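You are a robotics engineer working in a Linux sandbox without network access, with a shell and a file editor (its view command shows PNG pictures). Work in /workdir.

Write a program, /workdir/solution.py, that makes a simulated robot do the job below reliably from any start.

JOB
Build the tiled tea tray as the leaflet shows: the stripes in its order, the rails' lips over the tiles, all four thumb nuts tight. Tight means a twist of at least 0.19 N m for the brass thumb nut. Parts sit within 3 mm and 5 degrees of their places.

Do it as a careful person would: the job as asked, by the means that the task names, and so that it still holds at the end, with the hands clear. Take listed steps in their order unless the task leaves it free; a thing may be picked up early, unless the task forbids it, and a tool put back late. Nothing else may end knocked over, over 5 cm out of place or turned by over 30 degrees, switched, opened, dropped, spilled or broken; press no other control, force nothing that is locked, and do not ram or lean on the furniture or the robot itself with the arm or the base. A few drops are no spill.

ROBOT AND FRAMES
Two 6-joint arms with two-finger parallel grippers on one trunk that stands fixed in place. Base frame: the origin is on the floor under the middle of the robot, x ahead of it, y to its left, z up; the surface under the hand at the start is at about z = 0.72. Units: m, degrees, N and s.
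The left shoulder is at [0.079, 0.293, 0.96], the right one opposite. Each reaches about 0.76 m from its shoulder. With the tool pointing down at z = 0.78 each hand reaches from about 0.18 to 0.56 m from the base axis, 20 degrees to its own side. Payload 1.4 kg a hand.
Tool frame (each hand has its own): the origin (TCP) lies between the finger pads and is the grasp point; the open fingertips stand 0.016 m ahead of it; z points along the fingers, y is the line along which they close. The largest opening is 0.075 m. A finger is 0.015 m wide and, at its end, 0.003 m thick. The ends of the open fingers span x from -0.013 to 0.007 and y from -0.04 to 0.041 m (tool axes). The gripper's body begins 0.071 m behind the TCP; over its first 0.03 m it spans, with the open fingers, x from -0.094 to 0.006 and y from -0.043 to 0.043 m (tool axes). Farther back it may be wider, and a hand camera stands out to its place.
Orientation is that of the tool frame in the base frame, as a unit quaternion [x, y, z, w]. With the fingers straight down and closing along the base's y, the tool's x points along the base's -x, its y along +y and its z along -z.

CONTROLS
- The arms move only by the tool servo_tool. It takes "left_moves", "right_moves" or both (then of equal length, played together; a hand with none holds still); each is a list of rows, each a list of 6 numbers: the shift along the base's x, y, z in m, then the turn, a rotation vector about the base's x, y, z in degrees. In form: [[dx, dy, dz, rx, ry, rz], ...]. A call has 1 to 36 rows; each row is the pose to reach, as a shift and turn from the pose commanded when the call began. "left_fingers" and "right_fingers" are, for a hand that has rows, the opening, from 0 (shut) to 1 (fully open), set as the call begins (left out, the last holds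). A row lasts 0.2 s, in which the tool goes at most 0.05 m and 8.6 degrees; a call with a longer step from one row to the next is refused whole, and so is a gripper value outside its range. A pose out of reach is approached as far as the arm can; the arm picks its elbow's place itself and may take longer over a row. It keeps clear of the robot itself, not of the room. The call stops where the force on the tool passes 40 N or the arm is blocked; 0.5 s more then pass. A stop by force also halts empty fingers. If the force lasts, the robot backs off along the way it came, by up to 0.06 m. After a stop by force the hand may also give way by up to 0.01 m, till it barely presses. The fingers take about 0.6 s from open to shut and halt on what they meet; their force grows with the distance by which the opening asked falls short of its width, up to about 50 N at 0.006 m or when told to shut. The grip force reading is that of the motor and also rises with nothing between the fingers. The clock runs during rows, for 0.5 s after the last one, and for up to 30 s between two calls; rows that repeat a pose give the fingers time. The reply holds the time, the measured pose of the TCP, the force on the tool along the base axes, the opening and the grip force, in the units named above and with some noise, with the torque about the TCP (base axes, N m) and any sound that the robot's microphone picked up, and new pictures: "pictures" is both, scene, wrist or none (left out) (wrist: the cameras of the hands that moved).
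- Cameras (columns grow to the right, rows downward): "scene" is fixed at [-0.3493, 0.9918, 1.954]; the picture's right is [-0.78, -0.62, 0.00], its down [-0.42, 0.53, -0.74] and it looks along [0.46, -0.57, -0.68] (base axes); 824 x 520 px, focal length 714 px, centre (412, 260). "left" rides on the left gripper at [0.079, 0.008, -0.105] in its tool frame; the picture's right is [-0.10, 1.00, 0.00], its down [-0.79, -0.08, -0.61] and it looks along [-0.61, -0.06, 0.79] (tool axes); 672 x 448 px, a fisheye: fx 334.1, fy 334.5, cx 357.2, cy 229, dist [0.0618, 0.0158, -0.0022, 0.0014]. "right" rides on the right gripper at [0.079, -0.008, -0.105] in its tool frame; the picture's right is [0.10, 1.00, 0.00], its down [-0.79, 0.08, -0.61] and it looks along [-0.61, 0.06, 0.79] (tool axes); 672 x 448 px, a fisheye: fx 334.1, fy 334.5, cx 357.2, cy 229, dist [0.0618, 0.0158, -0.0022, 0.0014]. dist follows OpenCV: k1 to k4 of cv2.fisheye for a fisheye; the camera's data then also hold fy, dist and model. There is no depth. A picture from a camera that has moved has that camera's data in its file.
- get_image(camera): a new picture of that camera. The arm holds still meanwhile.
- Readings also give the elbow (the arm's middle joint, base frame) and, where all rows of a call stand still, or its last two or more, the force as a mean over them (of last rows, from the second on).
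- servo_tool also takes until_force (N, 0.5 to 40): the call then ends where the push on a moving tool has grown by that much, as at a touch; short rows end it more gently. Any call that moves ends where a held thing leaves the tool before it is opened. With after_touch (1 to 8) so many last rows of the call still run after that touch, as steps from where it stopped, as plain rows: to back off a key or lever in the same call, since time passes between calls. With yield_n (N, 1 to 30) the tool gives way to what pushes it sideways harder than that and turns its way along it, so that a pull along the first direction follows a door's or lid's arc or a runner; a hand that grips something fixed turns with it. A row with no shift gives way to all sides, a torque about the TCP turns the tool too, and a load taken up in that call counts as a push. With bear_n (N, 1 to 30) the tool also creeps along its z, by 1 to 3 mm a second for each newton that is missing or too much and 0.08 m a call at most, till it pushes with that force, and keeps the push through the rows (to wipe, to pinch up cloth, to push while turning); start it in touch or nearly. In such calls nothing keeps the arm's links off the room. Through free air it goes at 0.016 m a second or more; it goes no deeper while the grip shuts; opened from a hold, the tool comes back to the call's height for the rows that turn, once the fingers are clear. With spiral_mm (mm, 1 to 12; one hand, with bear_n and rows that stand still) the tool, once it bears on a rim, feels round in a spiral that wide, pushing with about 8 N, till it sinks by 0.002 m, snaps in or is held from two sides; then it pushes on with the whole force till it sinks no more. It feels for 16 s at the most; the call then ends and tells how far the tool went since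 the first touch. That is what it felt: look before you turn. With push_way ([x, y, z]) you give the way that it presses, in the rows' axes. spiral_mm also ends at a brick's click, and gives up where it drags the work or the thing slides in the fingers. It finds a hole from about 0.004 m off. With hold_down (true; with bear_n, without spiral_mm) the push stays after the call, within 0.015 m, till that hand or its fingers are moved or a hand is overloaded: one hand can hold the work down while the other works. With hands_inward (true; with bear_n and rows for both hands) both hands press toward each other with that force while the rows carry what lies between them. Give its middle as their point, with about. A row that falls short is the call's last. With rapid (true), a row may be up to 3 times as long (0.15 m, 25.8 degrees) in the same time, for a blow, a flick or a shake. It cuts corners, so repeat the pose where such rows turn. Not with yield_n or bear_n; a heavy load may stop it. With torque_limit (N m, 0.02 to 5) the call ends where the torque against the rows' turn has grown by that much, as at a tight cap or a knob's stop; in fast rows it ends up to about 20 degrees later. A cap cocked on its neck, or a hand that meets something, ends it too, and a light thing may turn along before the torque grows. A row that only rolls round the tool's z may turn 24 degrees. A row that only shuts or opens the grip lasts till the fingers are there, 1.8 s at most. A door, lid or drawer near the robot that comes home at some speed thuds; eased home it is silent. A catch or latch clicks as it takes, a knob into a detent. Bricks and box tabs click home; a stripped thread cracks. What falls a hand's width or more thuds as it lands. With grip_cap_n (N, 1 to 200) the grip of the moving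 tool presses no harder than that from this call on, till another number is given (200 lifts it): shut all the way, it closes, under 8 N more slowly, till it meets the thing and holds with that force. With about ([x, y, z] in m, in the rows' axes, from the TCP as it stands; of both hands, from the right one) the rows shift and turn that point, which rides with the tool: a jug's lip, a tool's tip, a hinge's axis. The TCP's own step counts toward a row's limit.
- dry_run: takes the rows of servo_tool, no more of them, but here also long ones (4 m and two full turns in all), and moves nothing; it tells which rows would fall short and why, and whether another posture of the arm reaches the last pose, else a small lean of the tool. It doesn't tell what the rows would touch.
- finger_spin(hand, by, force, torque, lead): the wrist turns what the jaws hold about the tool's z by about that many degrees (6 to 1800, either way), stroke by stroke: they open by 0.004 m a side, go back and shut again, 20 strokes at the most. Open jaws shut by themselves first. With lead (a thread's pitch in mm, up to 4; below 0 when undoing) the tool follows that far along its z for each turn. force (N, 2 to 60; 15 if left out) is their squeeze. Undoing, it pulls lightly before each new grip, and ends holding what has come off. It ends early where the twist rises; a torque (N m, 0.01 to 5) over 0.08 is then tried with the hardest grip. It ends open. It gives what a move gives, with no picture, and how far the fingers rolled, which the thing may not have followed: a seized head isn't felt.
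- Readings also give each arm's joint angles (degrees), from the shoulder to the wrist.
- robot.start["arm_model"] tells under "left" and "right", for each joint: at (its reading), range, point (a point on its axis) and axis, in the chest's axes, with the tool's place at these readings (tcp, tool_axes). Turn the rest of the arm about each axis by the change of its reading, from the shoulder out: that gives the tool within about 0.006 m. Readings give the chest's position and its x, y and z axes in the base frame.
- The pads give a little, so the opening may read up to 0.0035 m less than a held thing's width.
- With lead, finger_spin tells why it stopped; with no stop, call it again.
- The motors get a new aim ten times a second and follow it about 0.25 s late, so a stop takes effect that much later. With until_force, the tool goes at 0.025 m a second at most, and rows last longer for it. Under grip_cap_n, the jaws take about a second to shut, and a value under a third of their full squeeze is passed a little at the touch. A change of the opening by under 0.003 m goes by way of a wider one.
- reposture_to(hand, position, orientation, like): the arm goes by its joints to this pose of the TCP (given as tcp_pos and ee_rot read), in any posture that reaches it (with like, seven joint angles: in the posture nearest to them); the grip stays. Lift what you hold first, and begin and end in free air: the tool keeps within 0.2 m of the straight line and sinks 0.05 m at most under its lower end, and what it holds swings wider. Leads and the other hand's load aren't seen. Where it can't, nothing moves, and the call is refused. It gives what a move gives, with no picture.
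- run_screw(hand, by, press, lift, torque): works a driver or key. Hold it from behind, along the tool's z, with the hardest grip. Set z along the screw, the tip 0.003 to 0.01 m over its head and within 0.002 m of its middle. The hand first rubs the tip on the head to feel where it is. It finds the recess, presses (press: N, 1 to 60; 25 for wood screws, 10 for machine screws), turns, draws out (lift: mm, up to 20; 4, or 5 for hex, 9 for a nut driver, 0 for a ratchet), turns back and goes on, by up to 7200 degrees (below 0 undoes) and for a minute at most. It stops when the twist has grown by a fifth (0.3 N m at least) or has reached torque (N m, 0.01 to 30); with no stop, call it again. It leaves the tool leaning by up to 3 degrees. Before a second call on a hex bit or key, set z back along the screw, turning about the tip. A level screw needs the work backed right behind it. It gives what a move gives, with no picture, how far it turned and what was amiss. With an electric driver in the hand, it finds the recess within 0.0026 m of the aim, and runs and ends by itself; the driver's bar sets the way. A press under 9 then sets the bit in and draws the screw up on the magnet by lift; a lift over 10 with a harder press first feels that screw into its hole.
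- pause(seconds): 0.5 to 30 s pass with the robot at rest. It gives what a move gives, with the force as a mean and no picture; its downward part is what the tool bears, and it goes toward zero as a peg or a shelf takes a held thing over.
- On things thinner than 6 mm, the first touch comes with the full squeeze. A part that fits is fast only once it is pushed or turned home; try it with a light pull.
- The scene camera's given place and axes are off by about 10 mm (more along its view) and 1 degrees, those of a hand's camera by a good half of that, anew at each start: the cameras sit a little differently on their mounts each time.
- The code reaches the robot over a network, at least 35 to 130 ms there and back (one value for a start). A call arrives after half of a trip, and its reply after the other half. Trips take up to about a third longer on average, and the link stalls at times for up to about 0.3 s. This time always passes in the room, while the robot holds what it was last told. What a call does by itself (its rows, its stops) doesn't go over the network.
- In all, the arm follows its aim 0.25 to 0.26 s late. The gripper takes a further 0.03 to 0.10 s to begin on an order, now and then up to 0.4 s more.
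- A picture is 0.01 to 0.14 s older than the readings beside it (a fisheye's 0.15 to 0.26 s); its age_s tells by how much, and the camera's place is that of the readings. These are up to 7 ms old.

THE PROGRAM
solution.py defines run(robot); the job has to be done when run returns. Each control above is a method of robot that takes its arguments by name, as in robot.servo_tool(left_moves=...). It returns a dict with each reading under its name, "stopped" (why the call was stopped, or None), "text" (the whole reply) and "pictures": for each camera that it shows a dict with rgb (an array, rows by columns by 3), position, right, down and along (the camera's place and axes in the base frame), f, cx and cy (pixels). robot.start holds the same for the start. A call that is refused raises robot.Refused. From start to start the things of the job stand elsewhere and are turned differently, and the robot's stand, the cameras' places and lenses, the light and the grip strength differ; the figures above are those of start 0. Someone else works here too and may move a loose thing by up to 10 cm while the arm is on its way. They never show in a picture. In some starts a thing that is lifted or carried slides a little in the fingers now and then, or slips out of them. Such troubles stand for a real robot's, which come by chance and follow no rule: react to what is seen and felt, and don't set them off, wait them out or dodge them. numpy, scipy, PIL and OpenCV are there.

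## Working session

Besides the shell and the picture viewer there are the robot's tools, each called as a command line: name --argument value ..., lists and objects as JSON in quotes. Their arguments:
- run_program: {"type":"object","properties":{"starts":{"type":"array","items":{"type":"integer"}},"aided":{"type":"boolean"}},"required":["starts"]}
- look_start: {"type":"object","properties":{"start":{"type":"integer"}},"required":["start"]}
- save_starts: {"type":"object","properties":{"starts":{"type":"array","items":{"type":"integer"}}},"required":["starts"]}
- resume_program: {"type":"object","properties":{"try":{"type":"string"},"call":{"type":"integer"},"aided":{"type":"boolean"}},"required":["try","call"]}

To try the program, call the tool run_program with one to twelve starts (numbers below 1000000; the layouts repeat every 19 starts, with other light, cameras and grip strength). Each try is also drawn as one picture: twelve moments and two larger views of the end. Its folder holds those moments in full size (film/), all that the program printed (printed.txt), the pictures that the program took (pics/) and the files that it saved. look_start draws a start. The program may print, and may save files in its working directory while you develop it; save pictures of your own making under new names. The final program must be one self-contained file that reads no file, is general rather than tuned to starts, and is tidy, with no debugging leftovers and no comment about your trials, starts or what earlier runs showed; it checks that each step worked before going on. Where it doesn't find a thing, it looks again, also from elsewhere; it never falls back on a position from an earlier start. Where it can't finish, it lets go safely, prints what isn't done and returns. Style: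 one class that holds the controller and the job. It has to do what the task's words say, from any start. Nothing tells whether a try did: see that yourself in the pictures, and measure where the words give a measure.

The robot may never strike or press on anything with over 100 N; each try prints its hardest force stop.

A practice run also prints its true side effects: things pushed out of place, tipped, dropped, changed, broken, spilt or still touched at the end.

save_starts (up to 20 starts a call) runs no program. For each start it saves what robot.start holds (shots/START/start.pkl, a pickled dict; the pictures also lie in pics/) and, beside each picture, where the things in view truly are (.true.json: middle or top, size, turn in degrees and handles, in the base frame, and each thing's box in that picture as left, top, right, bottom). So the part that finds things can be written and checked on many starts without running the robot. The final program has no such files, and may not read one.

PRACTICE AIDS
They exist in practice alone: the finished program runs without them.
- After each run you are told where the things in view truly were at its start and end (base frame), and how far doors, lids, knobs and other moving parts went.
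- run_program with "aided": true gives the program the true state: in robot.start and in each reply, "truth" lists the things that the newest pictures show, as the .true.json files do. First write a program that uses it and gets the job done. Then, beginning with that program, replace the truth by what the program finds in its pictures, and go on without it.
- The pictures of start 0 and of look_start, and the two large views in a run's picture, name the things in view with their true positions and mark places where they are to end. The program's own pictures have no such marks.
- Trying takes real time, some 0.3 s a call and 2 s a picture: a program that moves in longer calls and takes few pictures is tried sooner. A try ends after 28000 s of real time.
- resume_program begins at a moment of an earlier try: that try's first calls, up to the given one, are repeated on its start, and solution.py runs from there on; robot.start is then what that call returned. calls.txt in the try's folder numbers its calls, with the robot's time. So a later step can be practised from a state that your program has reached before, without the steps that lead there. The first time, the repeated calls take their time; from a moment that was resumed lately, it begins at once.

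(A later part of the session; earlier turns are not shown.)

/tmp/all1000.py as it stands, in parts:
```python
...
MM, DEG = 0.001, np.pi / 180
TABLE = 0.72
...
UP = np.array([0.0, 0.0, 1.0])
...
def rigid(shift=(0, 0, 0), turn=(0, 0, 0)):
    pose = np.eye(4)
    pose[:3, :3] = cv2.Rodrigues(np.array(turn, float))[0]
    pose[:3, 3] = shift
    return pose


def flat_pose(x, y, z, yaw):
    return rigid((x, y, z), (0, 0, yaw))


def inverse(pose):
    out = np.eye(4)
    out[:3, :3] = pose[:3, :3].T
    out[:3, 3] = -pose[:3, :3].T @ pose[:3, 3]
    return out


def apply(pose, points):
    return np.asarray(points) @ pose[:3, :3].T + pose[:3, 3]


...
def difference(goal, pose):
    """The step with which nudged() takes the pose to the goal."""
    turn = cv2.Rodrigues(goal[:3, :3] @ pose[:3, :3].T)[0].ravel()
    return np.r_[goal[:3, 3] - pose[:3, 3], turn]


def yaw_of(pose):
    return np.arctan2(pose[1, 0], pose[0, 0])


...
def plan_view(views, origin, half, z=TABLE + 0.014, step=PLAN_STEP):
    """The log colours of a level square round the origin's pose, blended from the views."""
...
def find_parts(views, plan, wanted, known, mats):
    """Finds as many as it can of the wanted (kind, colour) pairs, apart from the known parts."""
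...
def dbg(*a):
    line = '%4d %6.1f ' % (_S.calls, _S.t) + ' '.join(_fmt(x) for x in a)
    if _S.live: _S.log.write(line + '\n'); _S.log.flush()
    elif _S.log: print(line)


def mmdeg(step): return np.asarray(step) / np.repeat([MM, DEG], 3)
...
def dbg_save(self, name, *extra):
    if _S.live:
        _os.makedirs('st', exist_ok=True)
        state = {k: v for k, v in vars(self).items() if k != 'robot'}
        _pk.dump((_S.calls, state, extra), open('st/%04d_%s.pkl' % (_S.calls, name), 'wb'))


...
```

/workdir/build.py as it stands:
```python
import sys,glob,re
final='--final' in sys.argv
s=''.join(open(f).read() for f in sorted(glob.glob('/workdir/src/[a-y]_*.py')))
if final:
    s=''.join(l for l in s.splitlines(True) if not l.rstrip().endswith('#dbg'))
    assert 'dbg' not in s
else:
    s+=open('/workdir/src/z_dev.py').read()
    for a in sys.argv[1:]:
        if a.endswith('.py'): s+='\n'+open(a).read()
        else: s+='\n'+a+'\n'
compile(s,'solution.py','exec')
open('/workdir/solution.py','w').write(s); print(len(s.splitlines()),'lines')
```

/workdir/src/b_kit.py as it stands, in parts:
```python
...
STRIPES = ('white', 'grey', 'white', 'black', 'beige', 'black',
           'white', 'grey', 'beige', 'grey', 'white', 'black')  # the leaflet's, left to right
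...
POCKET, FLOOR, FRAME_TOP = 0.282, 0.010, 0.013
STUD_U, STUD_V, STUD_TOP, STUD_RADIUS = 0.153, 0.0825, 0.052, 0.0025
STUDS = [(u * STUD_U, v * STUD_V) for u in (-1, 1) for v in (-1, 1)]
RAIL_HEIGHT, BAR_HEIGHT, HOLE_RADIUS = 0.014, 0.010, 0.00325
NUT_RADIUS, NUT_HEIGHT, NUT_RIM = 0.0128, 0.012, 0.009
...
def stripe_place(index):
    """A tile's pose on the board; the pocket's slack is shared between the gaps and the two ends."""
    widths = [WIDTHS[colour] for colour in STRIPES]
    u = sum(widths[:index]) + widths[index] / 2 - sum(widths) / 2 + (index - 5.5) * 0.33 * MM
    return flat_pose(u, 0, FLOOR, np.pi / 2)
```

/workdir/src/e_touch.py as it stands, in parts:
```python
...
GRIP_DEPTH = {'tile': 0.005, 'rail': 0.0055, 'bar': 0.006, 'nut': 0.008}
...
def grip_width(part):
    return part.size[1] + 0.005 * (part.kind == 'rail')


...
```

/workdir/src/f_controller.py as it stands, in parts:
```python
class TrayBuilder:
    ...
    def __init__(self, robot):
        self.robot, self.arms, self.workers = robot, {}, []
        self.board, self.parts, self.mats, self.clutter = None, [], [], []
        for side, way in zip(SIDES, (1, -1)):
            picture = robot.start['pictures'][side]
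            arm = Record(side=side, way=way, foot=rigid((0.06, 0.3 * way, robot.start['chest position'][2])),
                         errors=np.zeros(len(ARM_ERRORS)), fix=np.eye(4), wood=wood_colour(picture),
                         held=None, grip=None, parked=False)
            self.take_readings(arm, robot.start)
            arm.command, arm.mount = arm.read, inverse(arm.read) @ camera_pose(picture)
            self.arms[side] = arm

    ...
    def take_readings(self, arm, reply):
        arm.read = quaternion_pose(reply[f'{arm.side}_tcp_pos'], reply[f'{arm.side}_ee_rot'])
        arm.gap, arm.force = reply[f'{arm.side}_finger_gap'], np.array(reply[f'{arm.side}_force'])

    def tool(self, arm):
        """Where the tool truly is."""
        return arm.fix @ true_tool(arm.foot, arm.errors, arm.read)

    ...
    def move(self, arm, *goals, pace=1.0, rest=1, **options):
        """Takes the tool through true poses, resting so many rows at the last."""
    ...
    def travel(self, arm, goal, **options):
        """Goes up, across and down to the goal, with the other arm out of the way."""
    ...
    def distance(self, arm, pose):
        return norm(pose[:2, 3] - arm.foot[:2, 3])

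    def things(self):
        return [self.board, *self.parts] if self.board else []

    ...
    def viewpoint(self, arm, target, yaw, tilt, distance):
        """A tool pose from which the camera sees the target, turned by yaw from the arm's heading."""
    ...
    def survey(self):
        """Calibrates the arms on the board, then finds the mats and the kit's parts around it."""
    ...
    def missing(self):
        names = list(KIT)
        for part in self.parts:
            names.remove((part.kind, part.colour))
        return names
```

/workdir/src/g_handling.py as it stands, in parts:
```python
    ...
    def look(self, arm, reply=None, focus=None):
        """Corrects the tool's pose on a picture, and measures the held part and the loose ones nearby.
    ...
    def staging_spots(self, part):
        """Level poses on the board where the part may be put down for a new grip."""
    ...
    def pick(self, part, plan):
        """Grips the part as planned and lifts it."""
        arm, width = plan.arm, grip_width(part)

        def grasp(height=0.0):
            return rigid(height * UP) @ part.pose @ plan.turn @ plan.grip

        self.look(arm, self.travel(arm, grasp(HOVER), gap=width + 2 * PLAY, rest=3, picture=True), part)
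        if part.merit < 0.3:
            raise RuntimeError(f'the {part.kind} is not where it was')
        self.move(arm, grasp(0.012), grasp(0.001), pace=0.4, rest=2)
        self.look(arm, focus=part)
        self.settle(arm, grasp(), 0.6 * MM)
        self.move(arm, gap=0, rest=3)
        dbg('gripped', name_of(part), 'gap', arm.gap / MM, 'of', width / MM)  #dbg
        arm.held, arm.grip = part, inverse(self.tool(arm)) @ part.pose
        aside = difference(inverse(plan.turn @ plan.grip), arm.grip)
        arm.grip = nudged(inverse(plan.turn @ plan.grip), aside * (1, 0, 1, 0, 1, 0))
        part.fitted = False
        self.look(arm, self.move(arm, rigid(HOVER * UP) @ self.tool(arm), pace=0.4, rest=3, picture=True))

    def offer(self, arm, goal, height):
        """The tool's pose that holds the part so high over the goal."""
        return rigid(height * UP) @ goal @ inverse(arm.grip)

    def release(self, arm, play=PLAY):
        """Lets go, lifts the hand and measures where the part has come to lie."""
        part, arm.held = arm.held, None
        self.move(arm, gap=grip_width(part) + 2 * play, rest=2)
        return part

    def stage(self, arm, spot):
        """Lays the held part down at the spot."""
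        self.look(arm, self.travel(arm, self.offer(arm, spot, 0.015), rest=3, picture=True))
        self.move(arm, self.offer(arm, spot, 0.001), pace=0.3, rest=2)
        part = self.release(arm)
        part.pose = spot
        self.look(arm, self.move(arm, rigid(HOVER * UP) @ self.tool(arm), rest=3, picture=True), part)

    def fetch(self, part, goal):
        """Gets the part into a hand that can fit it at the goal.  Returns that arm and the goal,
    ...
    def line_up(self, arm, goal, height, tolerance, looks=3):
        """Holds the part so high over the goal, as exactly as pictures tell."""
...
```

View /workdir/w/a.png

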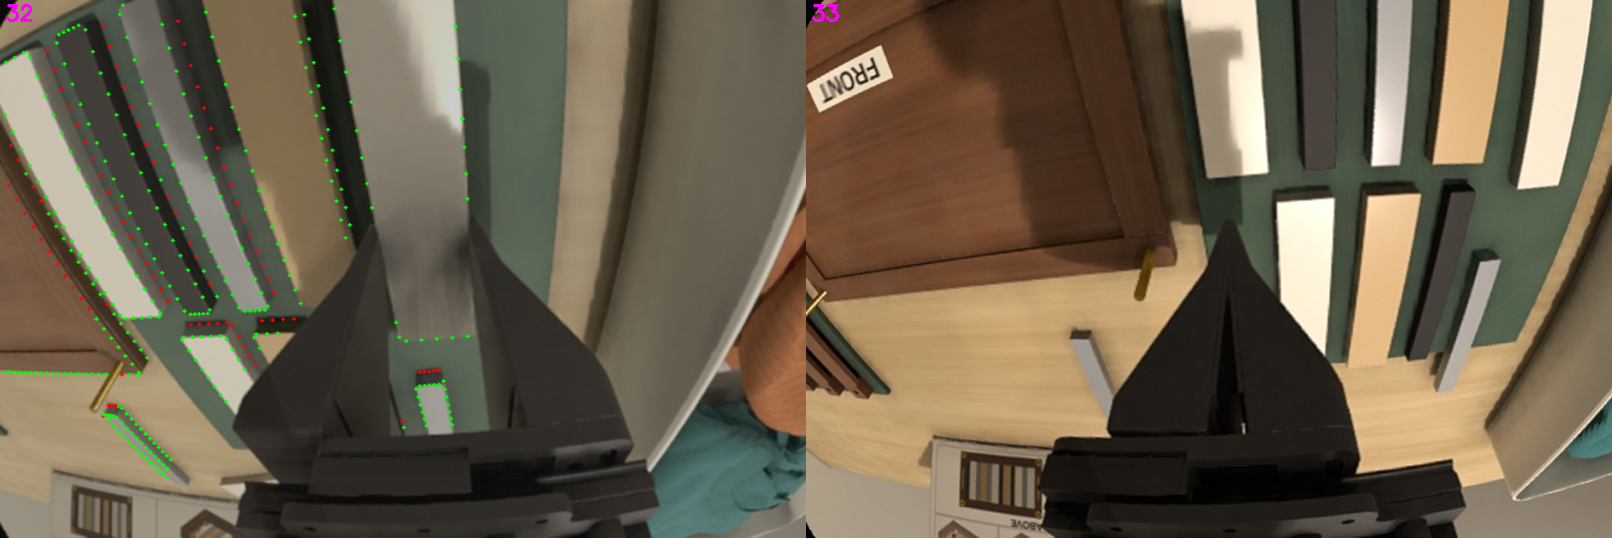

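```bash
cd /workdir && sed -i 's/RAIL_HEIGHT, BAR_HEIGHT, HOLE_RADIUS = 0.014, 0.010, 0.00325/RAIL_HEIGHT, BAR_HEIGHT, HOLE_RADIUS = 0.014, 0.008, 0.00325/' src/b_kit.py && cat > src/h_job.py <<'E'

    # ------------------------------------------------------------ finding lost parts

    def forget(self, part):
        self.parts = [other for other in self.parts if other is not part]

    def nearest_arm(self, pose):
        return min(self.workers, key=lambda arm: self.distance(arm, pose))

    def scan(self, place, yaws=(-30, 30), distance=0.25):
        """Takes pictures of a place and finds the missing parts in them."""
        arm, views = self.nearest_arm(rigid(place)), []
        for yaw in yaws:
            goal = self.viewpoint(arm, np.r_[place[:2], TABLE], yaw * DEG, 12 * DEG, distance)
            if goal is not None:
                views.append(self.look(arm, self.travel(arm, goal, gap=0, rest=3, picture=True)))
        if views and self.missing():
            plan = plan_view(views, rigid(place), (0.24, 0.24))
            self.parts += find_parts(views, plan, self.missing(), self.things(), self.mats)
        dbg('scan', place * 1000, 'missing', self.missing())  #dbg
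        return views

    def search(self, name, near=None):
        """Looks for a missing part: where it was last, then all over the table."""
        way = -1 if name[0] == 'tile' else 1
        places = [] if near is None else [near]
        places += list(apply(self.board.pose, [(side * u, v, 0) for side in (way, -way) for u, v in (
            (0.27, 0.22), (0.08, 0.2), (0.3, 0.04), (0.42, 0.1), (0.42, -0.06), (0.1, -0.05))]))
        for place in places:
            self.scan(place)
            if name not in self.missing():
                return
        raise RuntimeError(f'a {name[0]} is not to be found')

    def recover(self):
        """After a mishap: empties the hands, and finds again what fell or was not in its place."""
        for arm in self.workers:
            if arm.held and arm.gap > grip_width(arm.held) - 0.006:
                self.stage(arm, self.staging_spots(arm.held)[0])
            elif arm.held:
                self.lost, arm.held = arm.held, None
        if self.lost:
            part, self.lost = self.lost, None
            self.forget(part)
            self.search((part.kind, part.colour), part.pose[:3, 3])

    # ------------------------------------------------------------ the job

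    def choose(self, kind, colour=None):
        """The loose part of that kind that lies highest, or else nearest to an arm."""
        for _ in range(2):
            parts = [part for part in self.parts if (part.kind, part.colour) == (kind, colour) and not part.fitted]
            if parts:
                return min(parts, key=lambda part: self.distance(self.nearest_arm(part.pose), part.pose)
                           - (part.pose[2, 3] > TABLE + FLOOR - MM))
            self.search((kind, colour))

    def lay_tile(self, index):
        """Lets the tile down beside its neighbour, slides it to its place and drops it the last bit."""
        tile, drop = self.choose('tile', STRIPES[index]), GRIP_DEPTH['tile'] + 0.0015
        arm, goal = self.fetch(tile, rigid(drop * UP) @ self.board.pose @ stripe_place(index))
        goal = rigid(-drop * UP) @ goal
        aside = rigid(self.board.pose[:3, 0] * 0.002 * (index > 0)) @ goal
        self.look(arm, self.travel(arm, self.offer(arm, aside, 0.02), rest=3, picture=True))
        self.move(arm, self.offer(arm, aside, drop), pace=0.3, rest=2)
        self.line_up(arm, goal, drop, 0.7 * MM)
        self.release(arm, 0.003)
        tile.pose = flat_pose(*tile.pose[:2, 3], goal[2, 3], yaw_of(tile.pose))
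        self.look(arm, self.move(arm, rigid(0.02 * UP) @ self.tool(arm), rest=3, picture=True), tile)
        dbg('TILE', index, mmdeg(difference(inverse(self.board.pose) @ tile.pose, inverse(self.board.pose) @ goal)))  #dbg
        tile.fitted = True

    def thread(self, kind, place):
        """Lowers a rail or a bar over its two studs."""
        part = self.choose(kind)
        arm, goal = self.fetch(part, self.board.pose @ place)
        top = STUD_TOP - place[2, 3]
        self.look(arm, self.travel(arm, self.offer(arm, goal, top + 0.008), rest=3, picture=True))
        dbg_save(self, 'over_' + kind, goal)  #dbg
        self.line_up(arm, goal, top + 0.002, 0.5 * MM, 4)
        for depth in (0.003, 0.008):
            self.look(arm, self.move(arm, self.offer(arm, goal, top - depth), pace=0.05, rest=3, picture=True))
            dbg('THREAD', depth, mmdeg(difference(part.pose, rigid(top * UP) @ goal)))  #dbg
        self.move(arm, self.offer(arm, goal, 0.001), pace=0.1, rest=2, until_force=15, may_stop=True)
        self.look(arm)
        dbg('THREAD down', mmdeg(difference(part.pose, goal)))  #dbg
        self.release(arm)
        part.pose = goal
        self.look(arm, self.move(arm, rigid(0.04 * UP) @ self.tool(arm), rest=3, picture=True), part)
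        dbg('THREAD end', mmdeg(difference(part.pose, goal)))  #dbg
        part.pose, part.fitted = goal, True

    def screw(self, place):
        """Sets a nut on its stud and turns it tight."""
        nut = self.choose('nut')
        top = STUD_TOP - place[2, 3]
        arm, goal = self.fetch(nut, rigid(top * UP) @ self.board.pose @ place)
        self.look(arm, self.travel(arm, self.offer(arm, goal, 0.008), rest=3, picture=True))
        dbg_save(self, 'over_nut', goal)  #dbg
        self.line_up(arm, goal, 0.002, 0.5 * MM, 4)
        self.look(arm, self.move(arm, self.offer(arm, goal, -0.003), pace=0.05, rest=3, picture=True))
        dbg('NUT set', mmdeg(difference(nut.pose, goal)))  #dbg
        dbg_save(self, 'on_nut', goal)  #dbg
        arm.held = None
        for _ in range(2):
            reply = self.robot.finger_spin(hand=arm.side, by=1800, force=15, torque=0.3, lead=0.8)
            self.take_readings(arm, reply)
            arm.command = arm.read
            dbg('SPIN', reply['text'].replace('\n', '; '))  #dbg
            self.look(arm)
        raise KeyError

    def build(self):
        self.survey()
        self.carry_on()

    def carry_on(self):
        steps = [(self.lay_tile, index) for index in range(len(STRIPES))]
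        steps += [(self.thread, 'rail', flat_pose(0, v * STUD_V, FRAME_TOP, np.pi * (v > 0))) for v in (-1, 1)]
        steps += [(self.thread, 'bar', flat_pose(u * STUD_U, 0, FRAME_TOP + RAIL_HEIGHT, np.pi / 2)) for u in (-1, 1)]
        steps += [(self.screw, flat_pose(u, v, FRAME_TOP + RAIL_HEIGHT + BAR_HEIGHT, 0)) for u, v in STUDS]
        for index, (step, *arguments) in list(enumerate(steps))[sum(part.fitted for part in self.parts):]:
            dbg_save(self, 'step%d' % index)  #dbg
            for attempt in range(4):
                try:
                    step(*arguments)
                    break
                except RuntimeError as error:
                    dbg('TROUBLE', index, error)  #dbg
                    if attempt == 3:
                        raise
                    self.recover()
E
python - <<'E'
p='/workdir/src/g_handling.py'; s=open(p).read()
s=s.replace("""        if part.merit < 0.3:
            raise""","""        if part.merit < 0.3:
            self.lost = part
            raise""")
open(p,'w').write(s)
p='/workdir/src/f_controller.py'; s=open(p).read()
s=s.replace("self.board, self.parts, self.mats, self.clutter = None, [], [], []","self.board, self.parts, self.mats, self.clutter, self.lost = None, [], [], [], None")
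open(p,'w').write(s)
E
python build.py
```

```text
1696 lines
```

run_program --starts '[6,18,4,7]' --aided true

```text
start 6: the program ran to its end; ended at 825 s after 514 calls; force stops 1, the hardest at 44 N; side effects: none; picture: runs/008_start6/film.png
truly, at the start (base frame, m): walnut base board middle [0.37, -0.01, 0.746], turned -90.0 degrees; wide white tile middle [0.488, 0.242, 0.733], turned -90.0 degrees; narrow grey tile middle [0.488, 0.202, 0.733], turned -90.0 degrees; wide white tile middle [0.488, 0.369, 0.733], turned -90.0 degrees; narrow black tile middle [0.488, 0.329, 0.733], turned -90.0 degrees; wide beige tile middle [0.488, 0.289, 0.733], turned -90.0 degrees; narrow black tile middle [0.546, 0.107, 0.725], turned 139.0 degrees; wide white tile middle [0.332, 0.209, 0.733], turned -90.0 degrees; narrow grey tile middle [0.488, 0.409, 0.733], turned -90.0 degrees; wide beige tile middle [0.332, 0.322, 0.733], turned -90.0 degrees; narrow grey tile middle [0.332, 0.282, 0.733], turned -90.0 degrees; wide white tile middle [0.332, 0.369, 0.733], turned -90.0 degrees; narrow black tile middle [0.332, 0.409, 0.733], turned -90.0 degrees; long rail middle [0.43, -0.23, 0.735], turned 0.0 degrees; handle bar middle [0.5, -0.353, 0.749], turned -90.0 degrees; long rail middle [0.43, -0.288, 0.735], turned 0.0 degrees
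truly, at the end (base frame, m): walnut base board middle [0.37, -0.005, 0.746], turned -90.0 degrees; wide white tile middle [0.37, -0.018, 0.735], turned -90.0 degrees; narrow grey tile middle [0.369, -0.041, 0.735], turned -90.0 degrees; wide white tile middle [0.37, -0.111, 0.735], turned -90.0 degrees; narrow black tile middle [0.37, 0.005, 0.735], turned -90.0 degrees; wide beige tile middle [0.369, -0.064, 0.735], turned -90.0 degrees; narrow black tile middle [0.369, -0.136, 0.735], turned 91.0 degrees; wide white tile middle [0.37, 0.074, 0.735], turned -90.0 degrees; narrow grey tile middle [0.369, -0.087, 0.735], turned -90.0 degrees; wide beige tile middle [0.37, 0.028, 0.735], turned -90.0 degrees; narrow grey tile middle [0.371, 0.097, 0.735], turned -90.0 degrees; wide white tile middle [0.371, 0.12, 0.735], turned -90.0 degrees; narrow black tile middle [0.371, 0.051, 0.735], turned -90.0 degrees; long rail middle [0.435, 0.001, 0.747], turned 90.0 degrees; handle bar middle [0.367, 0.123, 0.772], turned -108.0 degrees; long rail middle [0.29, -0.005, 0.74], turned -90.0 degrees
^^^^^^^^^^^^^^^^^^^^^^^^^^^^^^^^^^^^^^^^^^^^^^^^^^^^^^
  File "solution.py", line 1082, in move
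    return self.servo(arm, commands, **options)
           ~~~~~~~~~~^^^^^^^^^^^^^^^^^^^^^^^^^^
  File "solution.py", line 1062, in servo
    reply = self.robot.servo_tool(**options)
  File "solution.py", line 1674, in call
    r = getattr(self.r, name)(**k)
           ~~~~~~~~~~~~^^
Refused: the rows must be a list of 1 to 36 entries

calls 513 t 824.5 wall 2073 cpu 103

start 18: the program ran to its end; ended at 997 s after 529 calls; force stops 1, the hardest at 42 N; side effects: none; picture: runs/008_start18/film.png
truly, at the start (base frame, m): walnut base board middle [0.365, 0.001, 0.746], turned -89.0 degrees; wide white tile middle [0.488, 0.241, 0.733], turned -90.0 degrees; narrow grey tile middle [0.587, 0.077, 0.725], turned 86.0 degrees; wide white tile middle [0.637, 0.199, 0.725], turned 18.0 degrees; narrow black tile middle [0.488, 0.328, 0.733], turned -90.0 degrees; wide beige tile middle [0.488, 0.288, 0.733], turned -90.0 degrees; narrow black tile middle [0.332, 0.248, 0.733], turned -90.0 degrees; wide white tile middle [0.332, 0.208, 0.733], turned -90.0 degrees; narrow grey tile middle [0.537, 0.363, 0.733], turned 92.0 degrees; wide beige tile middle [0.332, 0.321, 0.733], turned -90.0 degrees; narrow grey tile middle [0.332, 0.281, 0.733], turned -90.0 degrees; wide white tile middle [0.332, 0.368, 0.733], turned -90.0 degrees; narrow black tile middle [0.235, 0.323, 0.725], turned -3.0 degrees; long rail middle [0.43, -0.23, 0.735], turned 0.0 degrees; handle bar middle [0.5, -0.353, 0.749], turned -90.0 degrees; long rail middle [0.43, -0.288, 0.735], turned 0.0 degrees
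truly, at the end (base frame, m): walnut base board middle [0.365, 0.002, 0.746], turned -89.0 degrees; wide white tile middle [0.366, -0.011, 0.735], turned -89.0 degrees; narrow grey tile middle [0.366, -0.08, 0.735], turned 91.0 degrees; wide white tile middle [0.367, -0.103, 0.735], turned 91.0 degrees; narrow black tile middle [0.367, -0.13, 0.735], turned 91.0 degrees; wide beige tile middle [0.366, -0.057, 0.735], turned -89.0 degrees; narrow black tile middle [0.365, 0.012, 0.735], turned -89.0 degrees; wide white tile middle [0.364, 0.081, 0.735], turned -89.0 degrees; narrow grey tile middle [0.366, -0.034, 0.735], turned 91.0 degrees; wide beige tile middle [0.365, 0.035, 0.735], turned -89.0 degrees; narrow grey tile middle [0.363, 0.104, 0.735], turned -89.0 degrees; wide white tile middle [0.363, 0.127, 0.735], turned -89.0 degrees; narrow black tile middle [0.365, 0.058, 0.735], turned -89.0 degrees; long rail middle [0.43, 0.008, 0.751], turned 91.0 degrees; handle bar middle [0.371, 0.115, 0.759], turned 93.0 degrees; long rail middle [0.293, 0.0, 0.754], turned -89.0 degrees
t recent call last):
  File "solution.py", line 1692, in run
    (MAIN or TrayBuilder.build)(b)
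    ~~~~~~~~~~~~~~~~~~~~~~~~~~~^^^
  File "solution.py", line 1578, in build
    self.carry_on()
    ~~~~~~~~~~~~~^^
  File "solution.py", line 1595, in carry_on
    self.recover()
    ~~~~~~~~~~~~^^
  File "solution.py", line 1508, in recover
    self.search((part.kind, part.colour), part.pose[:3, 3])
    ~~~~~~~~~~~^^^^^^^^^^^^^^^^^^^^^^^^^^^^^^^^^^^^^^^^^^^^
  File "solution.py", line 1496, in search
    raise RuntimeError(f'a {name[0]} is not to be found')
RuntimeError: a bar is not to be found

calls 529 t 996.8 wall 2340 cpu 144

start 4: the program ran to its end; ended at 445 s after 234 calls; force stops 0; side effects: none; picture: runs/008_start4/film.png
truly, at the start (base frame, m): walnut base board middle [0.37, 0.04, 0.746], turned -90.0 degrees; wide white tile middle [0.55, 0.138, 0.725], turned 159.0 degrees; narrow grey tile middle [0.537, 0.271, 0.733], turned -93.0 degrees; wide white tile middle [0.482, 0.42, 0.733], turned -89.0 degrees; narrow black tile middle [0.483, 0.38, 0.733], turned -89.0 degrees; wide beige tile middle [0.484, 0.34, 0.733], turned -89.0 degrees; narrow black tile middle [0.243, 0.113, 0.725], turned 172.0 degrees; wide white tile middle [0.33, 0.257, 0.733], turned -89.0 degrees; narrow grey tile middle [0.481, 0.46, 0.733], turned -89.0 degrees; wide beige tile middle [0.327, 0.37, 0.733], turned -89.0 degrees; narrow grey tile middle [0.328, 0.33, 0.733], turned -89.0 degrees; wide white tile middle [0.326, 0.417, 0.733], turned -89.0 degrees; narrow black tile middle [0.325, 0.457, 0.733], turned -89.0 degrees; long rail middle [0.43, -0.18, 0.735], turned 0.0 degrees; handle bar middle [0.5, -0.303, 0.749], turned -90.0 degrees; long rail middle [0.43, -0.238, 0.735], turned 0.0 degrees
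truly, at the end (base frame, m): walnut base board middle [0.371, 0.046, 0.746], turned -90.0 degrees; wide white tile middle [0.55, 0.138, 0.725], turned 159.0 degrees; narrow grey tile middle [0.537, 0.271, 0.733], turned -93.0 degrees; wide white tile middle [0.371, 0.026, 0.735], turned -90.0 degrees; narrow black tile middle [0.483, 0.38, 0.733], turned -89.0 degrees; wide beige tile middle [0.484, 0.34, 0.733], turned -89.0 degrees; narrow black tile middle [0.369, 0.097, 0.736], turned 90.0 degrees; wide white tile middle [0.371, 0.171, 0.735], turned -90.0 degrees; narrow grey tile middle [0.374, 0.002, 0.737], turned -91.0 degrees; wide beige tile middle [0.37, 0.073, 0.735], turned -90.0 degrees; narrow grey tile middle [0.371, 0.145, 0.735], turned -91.0 degrees; wide white tile middle [0.37, 0.121, 0.735], turned -91.0 degrees; narrow black tile middle [0.37, 0.05, 0.735], turned -90.0 degrees; long rail middle [0.43, -0.18, 0.735], turned 0.0 degrees; handle bar middle [0.5, -0.303, 0.749], turned -90.0 degrees; long rail middle [0.43, -0.238, 0.735], turned 0.0 degrees
AIN or TrayBuilder.build)(b)
    ~~~~~~~~~~~~~~~~~~~~~~~~~~~^^^
  File "solution.py", line 1578, in build
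    self.carry_on()
    ~~~~~~~~~~~~~^^
  File "solution.py", line 1589, in carry_on
    step(*arguments)
    ~~~~^^^^^^^^^^^^
  File "solution.py", line 1524, in lay_tile
    arm, goal = self.fetch(tile, rigid(drop * UP) @ self.board.pose @ stripe_place(index))
                ~~~~~~~~~~^^^^^^^^^^^^^^^^^^^^^^^^^^^^^^^^^^^^^^^^^^^^^^^^^^^^^^^^^^^^^^^^
  File "solution.py", line 1444, in fetch
    raise RuntimeError(f'the {part.kind} is out of reach')
RuntimeError: the tile is out of reach

calls 234 t 444.8 wall 1023 cpu 103

start 7: the program ran to its end; ended at 222 s after 95 calls; force stops 0; side effects: none; picture: runs/008_start7/film.png
truly, at the start (base frame, m): walnut base board middle [0.461, 0.008, 0.746], turned -89.0 degrees; wide white tile middle [0.65, 0.141, 0.725], turned 93.0 degrees; narrow grey tile middle [0.594, 0.208, 0.733], turned -90.0 degrees; wide white tile middle [0.593, 0.375, 0.733], turned -90.0 degrees; narrow black tile middle [0.593, 0.335, 0.733], turned -90.0 degrees; wide beige tile middle [0.593, 0.295, 0.733], turned -90.0 degrees; narrow black tile middle [0.438, 0.254, 0.733], turned -90.0 degrees; wide white tile middle [0.438, 0.214, 0.733], turned -90.0 degrees; narrow grey tile middle [0.592, 0.415, 0.733], turned -90.0 degrees; wide beige tile middle [0.437, 0.327, 0.733], turned -90.0 degrees; narrow grey tile middle [0.437, 0.287, 0.733], turned -90.0 degrees; wide white tile middle [0.437, 0.374, 0.733], turned -90.0 degrees; narrow black tile middle [0.436, 0.414, 0.733], turned -90.0 degrees; long rail middle [0.53, -0.23, 0.735], turned 0.0 degrees; handle bar middle [0.6, -0.353, 0.749], turned -90.0 degrees; long rail middle [0.53, -0.288, 0.735], turned 0.0 degrees
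truly, at the end (base frame, m): walnut base board middle [0.461, 0.013, 0.746], turned -89.0 degrees; wide white tile middle [0.65, 0.141, 0.725], turned 93.0 degrees; narrow grey tile middle [0.594, 0.208, 0.733], turned -90.0 degrees; wide white tile middle [0.593, 0.375, 0.733], turned -90.0 degrees; narrow black tile middle [0.593, 0.335, 0.733], turned -90.0 degrees; wide beige tile middle [0.593, 0.295, 0.733], turned -90.0 degrees; narrow black tile middle [0.438, 0.254, 0.733], turned -90.0 degrees; wide white tile middle [0.46, 0.093, 0.735], turned -89.0 degrees; narrow grey tile middle [0.592, 0.415, 0.733], turned -90.0 degrees; wide beige tile middle [0.437, 0.327, 0.733], turned -90.0 degrees; narrow grey tile middle [0.46, 0.116, 0.735], turned -89.0 degrees; wide white tile middle [0.46, 0.139, 0.735], turned -89.0 degrees; narrow black tile middle [0.436, 0.414, 0.733], turned -90.0 degrees; long rail middle [0.53, -0.23, 0.735], turned 0.0 degrees; handle bar middle [0.6, -0.353, 0.749], turned -90.0 degrees; long rail middle [0.53, -0.288, 0.735], turned 0.0 degrees
AIN or TrayBuilder.build)(b)
    ~~~~~~~~~~~~~~~~~~~~~~~~~~~^^^
  File "solution.py", line 1578, in build
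    self.carry_on()
    ~~~~~~~~~~~~~^^
  File "solution.py", line 1589, in carry_on
    step(*arguments)
    ~~~~^^^^^^^^^^^^
  File "solution.py", line 1524, in lay_tile
    arm, goal = self.fetch(tile, rigid(drop * UP) @ self.board.pose @ stripe_place(index))
                ~~~~~~~~~~^^^^^^^^^^^^^^^^^^^^^^^^^^^^^^^^^^^^^^^^^^^^^^^^^^^^^^^^^^^^^^^^
  File "solution.py", line 1444, in fetch
    raise RuntimeError(f'the {part.kind} is out of reach')
RuntimeError: the tile is out of reach

calls 95 t 222.3 wall 531 cpu 75
```

```bash
cd /workdir; for s in 6 18 4 7; do echo == $s; grep -E "TILE|TROUBLE|scan|stopped" runs/008_start$s/log.txt | cut -c1-150; done; grep -c PIC runs/008_start6/log.txt
```

```text
== 6
  48  161.9 TILE 0 [0.9 0.3 -0.2 0.4 0.3 0.5]
  78  199.7 TILE 1 [-0.6 1.6 0.2 0.1 -0.1 -0.3]
 107  235.9 TILE 2 [2.2 -0.0 -0.5 0.4 0.4 1.2]
 134  272.2 TILE 3 [-0.1 0.6 -0.2 -0.2 -0.0 0.3]
 162  308.9 TILE 4 [-0.2 0.2 -0.3 0.1 -0.2 0.1]
 188  344.4 TILE 5 [-0.6 0.2 -0.0 -0.4 0.8 -0.2]
 210  374.9 TILE 6 [-0.4 0.1 -0.7 -0.0 0.4 0.2]
 242  415.2 TILE 7 [-0.8 -0.7 -0.2 -0.6 1.1 0.0]
 266  449.1 TILE 8 [-1.4 -1.9 0.5 -1.0 -0.3 -0.1]
 293  487.0 TILE 9 [-0.7 -1.0 -1.5 -0.1 0.1 0.0]
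 322  526.5 TILE 10 [0.4 0.7 -1.5 -0.0 0.6 -0.1]
 354  567.9 TILE 11 [1.0 -2.2 -0.5 -0.6 0.3 0.2]
 401  654.7    . l [302.5 5.9 764.8 -95.0] lag [0.0 0.0 0.0 0.0 0.0 0.0] F [0.0 -0.3 2.9] gap 27.7 stopped in row 9 (left hand): the force on the tool
 439  712.5    . r [453.0 -5.8 793.6 92.3] lag [0.0 0.0 0.0 0.0 0.0 0.0] F [4.2 5.3 12.7] gap 27.5 stopped in row 6 (right hand): the force on the too
 479  772.2    . r [342.2 148.5 788.4 1.2] lag [0.0 0.0 0.0 0.0 0.0 0.0] F [-2.5 -2.6 13.0] gap 22.2 stopped in row 6 (right hand): the force on the t
 508  811.3    . r [361.5 -162.1 790.2 2.8] lag [0.0 0.0 0.0 0.0 0.0 0.0] F [1.7 -1.2 12.7] gap 22.4 stopped in row 2 (right hand): the force on the t
 508  811.3 TROUBLE 15 the right hand was stopped
== 18
  44  156.7 TILE 0 [0.9 -0.3 0.1 0.2 -0.3 1.0]
  74  194.7 TILE 1 [1.7 -0.1 0.2 0.1 -0.1 1.3]
 101  228.8 TILE 2 [-0.5 0.6 -0.2 0.2 0.1 -0.1]
 124  262.3 TILE 3 [3.5 -0.8 0.3 0.4 -0.1 0.5]
 141  288.3 TILE 4 [0.1 0.0 -0.4 0.1 -0.1 -0.0]
 160  315.9 TILE 5 [0.0 0.0 0.2 -0.3 -0.2 0.2]
 183  348.1 TILE 6 [-1.1 0.3 -0.1 0.1 -0.1 0.1]
 205  380.3 TILE 7 [-0.0 -0.3 -0.4 0.1 0.6 0.0]
 229  414.1 TILE 8 [-0.5 0.7 -1.6 0.5 0.9 0.2]
 252  445.6 TILE 9 [-0.3 -0.5 -1.2 0.2 0.5 -0.2]
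 287  508.3 TILE 10 [-0.3 -0.5 -1.2 0.3 -0.5 0.1]
 295  525.4    . l [484.6 113.0 815.3 0.8] lag [0.0 0.0 0.0 0.0 0.0 0.0] F [5.0 -2.5 -0.5] gap 0.0 stopped in row 10 (left hand): the held thing left 
 295  525.4 TROUBLE 11 the left hand was stopped
 297  532.5 scan [502.7 330.9 752.9] missing []
 326  571.2 TILE 11 [3.5 -0.9 -0.9 0.0 -0.4 0.4]
 375  657.7    . l [295.1 13.5 789.8 -88.6] lag [0.0 0.0 0.0 0.0 0.0 0.0] F [0.6 -1.3 14.0] gap 27.8 stopped in row 6 (left hand): the force on the to
 386  688.1    . r [436.7 -202.5 816.8 22.0] lag [0.0 0.0 0.0 0.0 0.0 0.0] F [2.7 -0.2 -0.2] gap 0.1 stopped in row 7 (right hand): the held thing lef
 386  688.1 TROUBLE 13 the right hand was stopped
 388  695.1 scan [441.4 -235.7 753.2] missing []
 422  743.1    . r [446.3 4.2 797.3 94.8] lag [0.0 0.0 0.0 0.0 0.0 0.0] F [2.1 1.5 6.7] gap 27.3 stopped in row 5 (right hand): the force on the tool 
 462  799.5    . r [325.5 151.1 791.8 5.4] lag [0.0 0.0 0.0 0.0 0.0 0.0] F [1.6 0.4 7.1] gap 22.2 stopped in row 5 (right hand): the force on the tool
 494  842.1    . r [357.5 -155.2 787.1 5.3] lag [0.0 0.0 0.0 0.0 0.0 0.0] F [-0.6 -1.2 4.6] gap 22.1 stopped in row 2 (right hand): the force on the t
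 494  842.1 TROUBLE 15 the right hand was stopped
 500  861.8 TROUBLE 15 the bar is not where it was
 503  876.4 scan [346.1 25.4 740.4] missing [('bar', None)]
 506  889.9 scan [600.2 -268.3 720.0] missing [('bar', None)]
 508  897.7 scan [578.5 -78.5 720.0] missing [('bar', None)]
 510  907.2 scan [420.5 -299.9 720.0] missing [('bar', None)]
 512  917.0 scan [481.5 -419.3 720.0] missing [('bar', None)]
 514  926.6 scan [321.6 -420.8 720.0] missing [('bar', None)]
 516  936.2 scan [328.6 -100.7 720.0] missing [('bar', None)]
 519  950.9 scan [595.3 271.7 720.0] missing [('bar', None)]
 521  960.5 scan [577.0 81.5 720.0] missing [('bar', None)]
 523  969.5 scan [415.0 300.1 720.0] missing [('bar', None)]
 525  978.2 scan [473.9 420.6 720.0] missing [('bar', None)]
 527  986.3 scan [313.9 419.2 720.0] missing [('bar', None)]
 529  996.8 scan [326.8 99.3 720.0] missing [('bar', None)]
== 4
  44  157.1 TILE 0 [-0.1 -0.2 -0.4 0.5 0.4 0.2]
  75  196.7 TILE 1 [-1.1 -0.2 -0.1 0.4 0.5 0.7]
  99  229.9 TILE 2 [-0.6 -0.8 -1.5 0.5 0.5 -0.2]
 128  274.3 TILE 3 [0.0 -1.6 -0.8 -0.2 0.3 1.2]
 130  282.8 TROUBLE 4 the tile is not where it was
 132  289.4 scan [327.4 363.5 727.0] missing []
 158  325.2 TILE 4 [1.7 -0.1 -1.3 0.6 0.8 0.1]
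 173  350.8 TILE 5 [0.3 -0.5 -0.3 0.0 -0.2 0.2]
 183  367.5    . l [477.6 295.0 815.4 4.7] lag [0.0 0.0 0.0 0.0 0.0 0.0] F [0.1 0.0 -0.6] gap 0.1 stopped in row 7 (left hand): the held thing left th
 183  367.5 TROUBLE 6 the left hand was stopped
 185  374.3 scan [479.1 413.7 752.6] missing []
 210  409.4 TILE 6 [0.1 -0.2 -2.0 0.9 0.9 0.0]
 234  444.8 TILE 7 [1.7 3.9 2.4 0.1 0.7 -0.2]
 234  444.8 TROUBLE 8 the tile is out of reach
 234  444.8 TROUBLE 8 the tile is out of reach
 234  444.8 TROUBLE 8 the tile is out of reach
 234  444.8 TROUBLE 8 the tile is out of reach
== 7
  44  156.8 TILE 0 [0.4 -0.3 0.2 0.3 0.0 0.1]
  67  187.9 TILE 1 [0.2 0.2 -0.5 0.3 0.3 0.4]
  95  222.3 TILE 2 [-1.3 -2.0 4.5 -2.5 -0.4 -0.4]
  95  222.3 TROUBLE 3 the tile is out of reach
  95  222.3 TROUBLE 3 the tile is out of reach
  95  222.3 TROUBLE 3 the tile is out of reach
  95  222.3 TROUBLE 3 the tile is out of reach
168
```

```bash
cd /workdir && sed -n '/TILE 11/,$p' runs/008_start6/log.txt | grep -v "  \. " | cut -c1-220 | head -64
```

```text
 354  567.9 TILE 11 [1.0 -2.2 -0.5 -0.6 0.3 0.2]
 354  567.9 PLAN rail [440.6 -299.1 727.0 -0.9] right cost 0.65 off 0.00 rot [0.0 0.0 0.0] spot [419.6 -16.3 740.2 -60.7]
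 356  586.0 look [2.5 -0.4 -2.1 -0.6 -0.2 -0.1] fix [2.5 -0.4 -2.1] board 0:0.68/11 1:0.86/16 focus 0.87 [441.7 -298.4 727.3 -1.1] tilt 1.55
 358  588.8 look [0.4 -0.1 0.3 0.0 0.0 -0.1] fix [3.0 -0.7 -1.9] board 0:0.88/9 1:0.87/12 focus 0.84 [442.4 -298.1 727.1 -1.1] tilt 1.04
 360  591.3 gripped rail gap 27.30 of 28.00
 361  592.8 look [0.6 0.0 -1.1 -0.2 -0.0 -0.1] fix [3.5 -0.5 -3.0] board 0:0.84/11 1:0.87/16 held 0.84 [-0.7 2.6 24.2] [-0.0 -0.1 -0.2]
 362  596.9 look [0.7 -6.7 -0.3 0.2 0.4 0.2] fix [0.7 -6.7 -0.3] board 0:0.79/40 1:0.64/14 4:0.68/7 held 0.71 [-0.2 2.5 24.4] [-0.0 0.0 -0.1]
 365  601.0 look [-0.3 -0.2 -0.4 -0.1 0.1 0.1] fix [0.4 -6.9 -0.6] board 0:0.78/46 1:0.61/13 4:0.76/7 focus 0.76 [419.6 -16.2 741.0 -60.5] tilt 0.90
 365  601.0 PLAN rail [419.6 -16.2 741.0 -60.5] left cost 0.33 off -2.23 rot [0.0 -8.0 0.0] spot None
 367  611.2 look [-0.0 -6.5 0.1 0.1 0.3 0.0] fix [-0.0 -6.5 0.1] board 0:0.79/47 1:0.61/13 4:0.59/14 focus 0.82 [419.9 -16.4 741.7 -60.6] tilt 1.11
 369  614.2 look [-0.2 -0.0 0.0 -0.1 0.0 -0.1] fix [-0.4 -6.5 0.1] board 0:0.77/49 1:0.69/12 4:0.73/8 focus 0.81 [419.9 -16.6 741.1 -60.6] tilt 0.41
 372  618.0 gripped rail gap 27.70 of 28.00
 373  619.5 look [1.0 1.6 -0.8 0.1 -0.0 0.2] fix [0.7 -4.9 -0.7] board 0:0.80/47 1:0.71/13 4:0.77/7 held 0.79 [-2.9 2.5 24.3] [-0.0 -8.0 -0.4]
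 374  622.6 look [-1.9 -5.9 2.2 0.5 -0.0 0.3] fix [-1.9 -5.9 2.2] board 0:0.78/30 1:0.79/9 held 0.83 [-3.4 2.4 24.5] [-0.0 -8.0 -0.4]
 379  627.8 look [-1.1 -0.2 -0.2 -0.1 -0.0 -0.0] fix [-3.1 -6.0 2.1] board 0:0.79/30 1:0.80/9 held 0.81 [-4.0 2.4 24.4] [0.0 -8.1 -0.4]
 379  627.8 line_up [1.5 0.4 -0.6 0.2 -0.0 0.1]
 384  632.9 look [-0.0 0.0 -0.1 0.1 0.1 0.1] fix [-3.1 -6.0 2.0] board 0:0.76/30 1:0.77/8 held 0.80 [-4.0 2.4 24.4] [0.0 -8.1 -0.3]
 384  632.9 line_up [0.6 0.3 0.7 -0.1 -0.3 -0.3]
 389  637.9 look [-0.5 -0.2 -0.3 -0.1 0.0 0.1] fix [-3.6 -6.2 1.7] board 0:0.80/30 1:0.80/8 held 0.81 [-4.5 2.4 24.5] [0.0 -8.2 -0.3]
 389  637.9 line_up [0.9 0.9 -0.7 0.2 -0.4 -0.2]
 394  643.0 look [-0.5 -0.2 -0.3 -0.0 0.0 -0.2] fix [-4.1 -6.4 1.4] board 0:0.81/30 1:0.80/9 held 0.80 [-4.0 2.4 24.6] [0.0 -8.1 -0.4]
 394  643.0 line_up [1.1 0.4 -0.0 0.2 -0.1 -0.1]
 399  650.1 look [1.3 0.5 0.7 0.0 -0.0 0.2] fix [-2.8 -5.9 2.1] board 0:0.80/28 1:0.78/8 held 0.80 [-3.6 2.5 24.7] [0.1 -7.8 -0.4]
 399  650.1 THREAD 0.00 [-1.4 -0.3 -2.4 -0.2 0.4 0.2]
 400  652.2 look [0.8 0.7 0.1 -0.0 -0.0 0.0] fix [-2.0 -5.1 2.1] board 0:0.78/27 1:0.79/8 held 0.78 [-3.7 2.4 24.7] [0.1 -7.8 -0.4]
 400  652.2 THREAD 0.01 [-1.4 -0.9 -8.3 -0.1 0.3 0.1]
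 402  655.6 look [-0.5 0.1 -0.0 0.1 -0.3 0.1] fix [-2.5 -4.9 2.1] board 0:0.78/22 1:0.79/7 held 0.58 [-3.6 2.4 24.3] [0.1 -8.9 -0.4]
 402  655.6 THREAD down [-1.9 -0.4 9.0 1.0 0.1 0.2]
 404  658.3 look [1.2 -0.5 -1.3 -0.0 0.1 -0.1] fix [-1.5 -5.7 0.8] board 0:0.83/31 1:0.80/9 4:0.35/8 focus 0.24 [299.3 -14.4 735.8 -90.4] tilt 0.86
 404  658.3 THREAD end [-2.8 0.6 2.8 -0.3 0.8 0.2]
 404  658.3 PLAN rail [441.9 -243.3 727.7 -0.6] right cost 0.38 off -2.23 rot [0.0 -8.0 0.0] spot None
 406  667.8 look [2.8 -1.7 -2.9 -0.3 -0.6 -0.0] fix [2.8 -1.7 -2.9] board 0:0.66/18 1:0.67/13 focus 0.87 [441.8 -242.2 726.9 -0.9] tilt 0.74
 408  670.5 look [0.1 -1.1 0.1 -0.2 -0.2 -0.5] fix [3.2 -2.9 -2.9] board 0:0.57/16 1:0.79/14 focus 0.82 [442.6 -241.5 726.2 -1.2] tilt 0.86
 410  673.0 gripped rail gap 27.50 of 28.00
 411  674.6 look [-1.4 0.1 -0.9 0.2 0.0 0.0] fix [1.5 -2.7 -3.7] board 0:0.53/19 1:0.78/14 held 0.74 [-1.5 2.7 23.9] [-0.0 -7.8 0.2]
 412  679.4 look [0.8 -7.4 1.6 0.4 -0.9 -0.7] fix [0.8 -7.4 1.6] board  held 0.78 [-0.9 2.7 24.0] [-0.0 -7.7 0.2]
 417  684.4 look [0.7 -2.2 1.0 0.1 -0.3 -0.5] fix [1.7 -9.5 2.6] board  held 0.78 [-0.5 2.7 23.9] [-0.0 -7.5 0.2]
 417  684.4 line_up [-1.9 2.3 -2.0 -0.5 0.9 0.5]
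 422  689.4 look [1.2 -1.1 1.1 -0.2 -0.3 -0.1] fix [3.0 -10.5 3.6] board 1:0.68/1 held 0.78 [-0.7 2.7 24.1] [-0.0 -6.3 0.3]
 422  689.4 line_up [-2.0 1.3 -1.8 -0.4 0.3 0.4]
 427  694.5 look [0.2 -0.5 1.4 0.2 -0.4 -0.2] fix [3.2 -11.0 5.0] board 1:0.40/1 held 0.79 [-0.4 2.7 24.1] [-0.0 -5.7 0.5]
 427  694.5 line_up [-1.2 1.3 -2.2 -0.5 0.8 0.4]
 432  699.7 look [-0.0 -0.5 1.8 0.2 -0.4 -0.2] fix [3.2 -11.4 6.8] board 1:0.16/1 held 0.79 [-1.6 2.7 24.2] [-0.0 -4.9 0.7]
 432  699.7 line_up [-0.5 -0.3 -2.6 -0.5 0.7 0.3]
 437  708.4 look [-3.3 1.4 -1.1 0.1 -0.1 0.3] fix [-0.2 -10.2 5.8] board 1:0.10/1 held 0.79 [-1.6 2.7 24.0] [-0.1 -4.0 0.8]
 437  708.4 THREAD 0.00 [-0.5 0.5 5.5 0.7 -1.0 -0.3]
 438  710.5 look [-1.5 0.7 0.5 0.1 -0.0 0.1] fix [-1.7 -9.5 6.3] board 1:0.10/1 held 0.80 [-1.9 2.7 23.9] [-0.1 -3.5 0.7]
 438  710.5 THREAD 0.01 [-1.1 1.1 5.5 0.6 -0.7 -0.3]
 440  713.4 look [-0.9 1.1 -0.3 0.1 -0.2 0.2] fix [-2.6 -8.4 6.0] board 1:0.10/1 held 0.81 [-1.4 2.7 23.9] [-0.1 -3.0 0.6]
 440  713.4 THREAD down [-1.3 0.4 44.5 0.8 -1.5 -0.4]
 442  716.4 look [-0.2 1.1 -2.0 -0.0 0.2 0.1] fix [-3.2 -7.4 3.8] board 0:0.59/17 1:0.57/4 focus 0.35 [464.0 -24.6 775.0 89.1] tilt 2.13
 442  716.4 THREAD end [-3.1 -7.7 42.0 0.2 2.1 -0.2]
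 442  716.4 PLAN bar [510.2 -361.7 731.9 -1.7] right cost 1.14 off -28.41 rot [0.0 -16.0 0.0] spot None
 443  721.5 look [1.2 -0.2 -1.5 -0.3 -0.1 -0.9] fix [1.2 -0.2 -1.5] board  focus 0.68 [511.6 -361.5 730.9 -1.9] tilt 2.14
 445  724.3 look [0.3 0.4 0.7 -0.4 -0.1 -0.2] fix [1.6 0.0 -0.8] board  focus 0.65 [511.2 -361.7 731.4 -1.8] tilt 2.28
 450  729.7 gripped bar gap 22.20 of 23.00
 451  731.0 look [-0.1 0.1 -1.3 -0.1 -0.0 0.1] fix [1.4 0.3 -2.0] board  held 0.25 [-29.3 0.2 17.5] [-0.0 -15.0 -0.5]
 452  736.0 look [4.2 -5.1 1.8 0.0 0.7 -0.1] fix [4.2 -5.1 1.8] board  held 0.41 [-28.2 0.1 18.7] [0.0 -14.7 -0.3]
 457  741.3 look [4.0 -1.4 1.2 -0.2 0.0 -0.3] fix [8.2 -6.5 3.0] board 1:0.01/1 held 0.57 [-27.3 -0.0 18.9] [0.0 -15.5 -0.4]
 457  741.3 line_up [-2.2 4.3 -2.2 1.0 -0.7 0.1]
 462  746.5 look [1.3 -0.5 1.1 -0.1 -0.1 -0.2] fix [9.4 -7.1 4.0] board 1:0.63/1 held 0.62 [-27.7 -0.1 18.8] [0.1 -17.0 -0.5]
 462  746.5 line_up [-2.5 3.8 -1.9 1.1 -0.8 0.4]
 467  751.6 look [1.2 -0.6 1.0 -0.0 -0.2 -0.1] fix [10.7 -7.6 5.1] board 1:0.60/1 held 0.60 [-27.9 -0.0 18.6] [0.2 -18.4 -0.3]
 467  751.6 line_up [-2.3 3.3 -1.6 0.9 -0.9 0.5]
```

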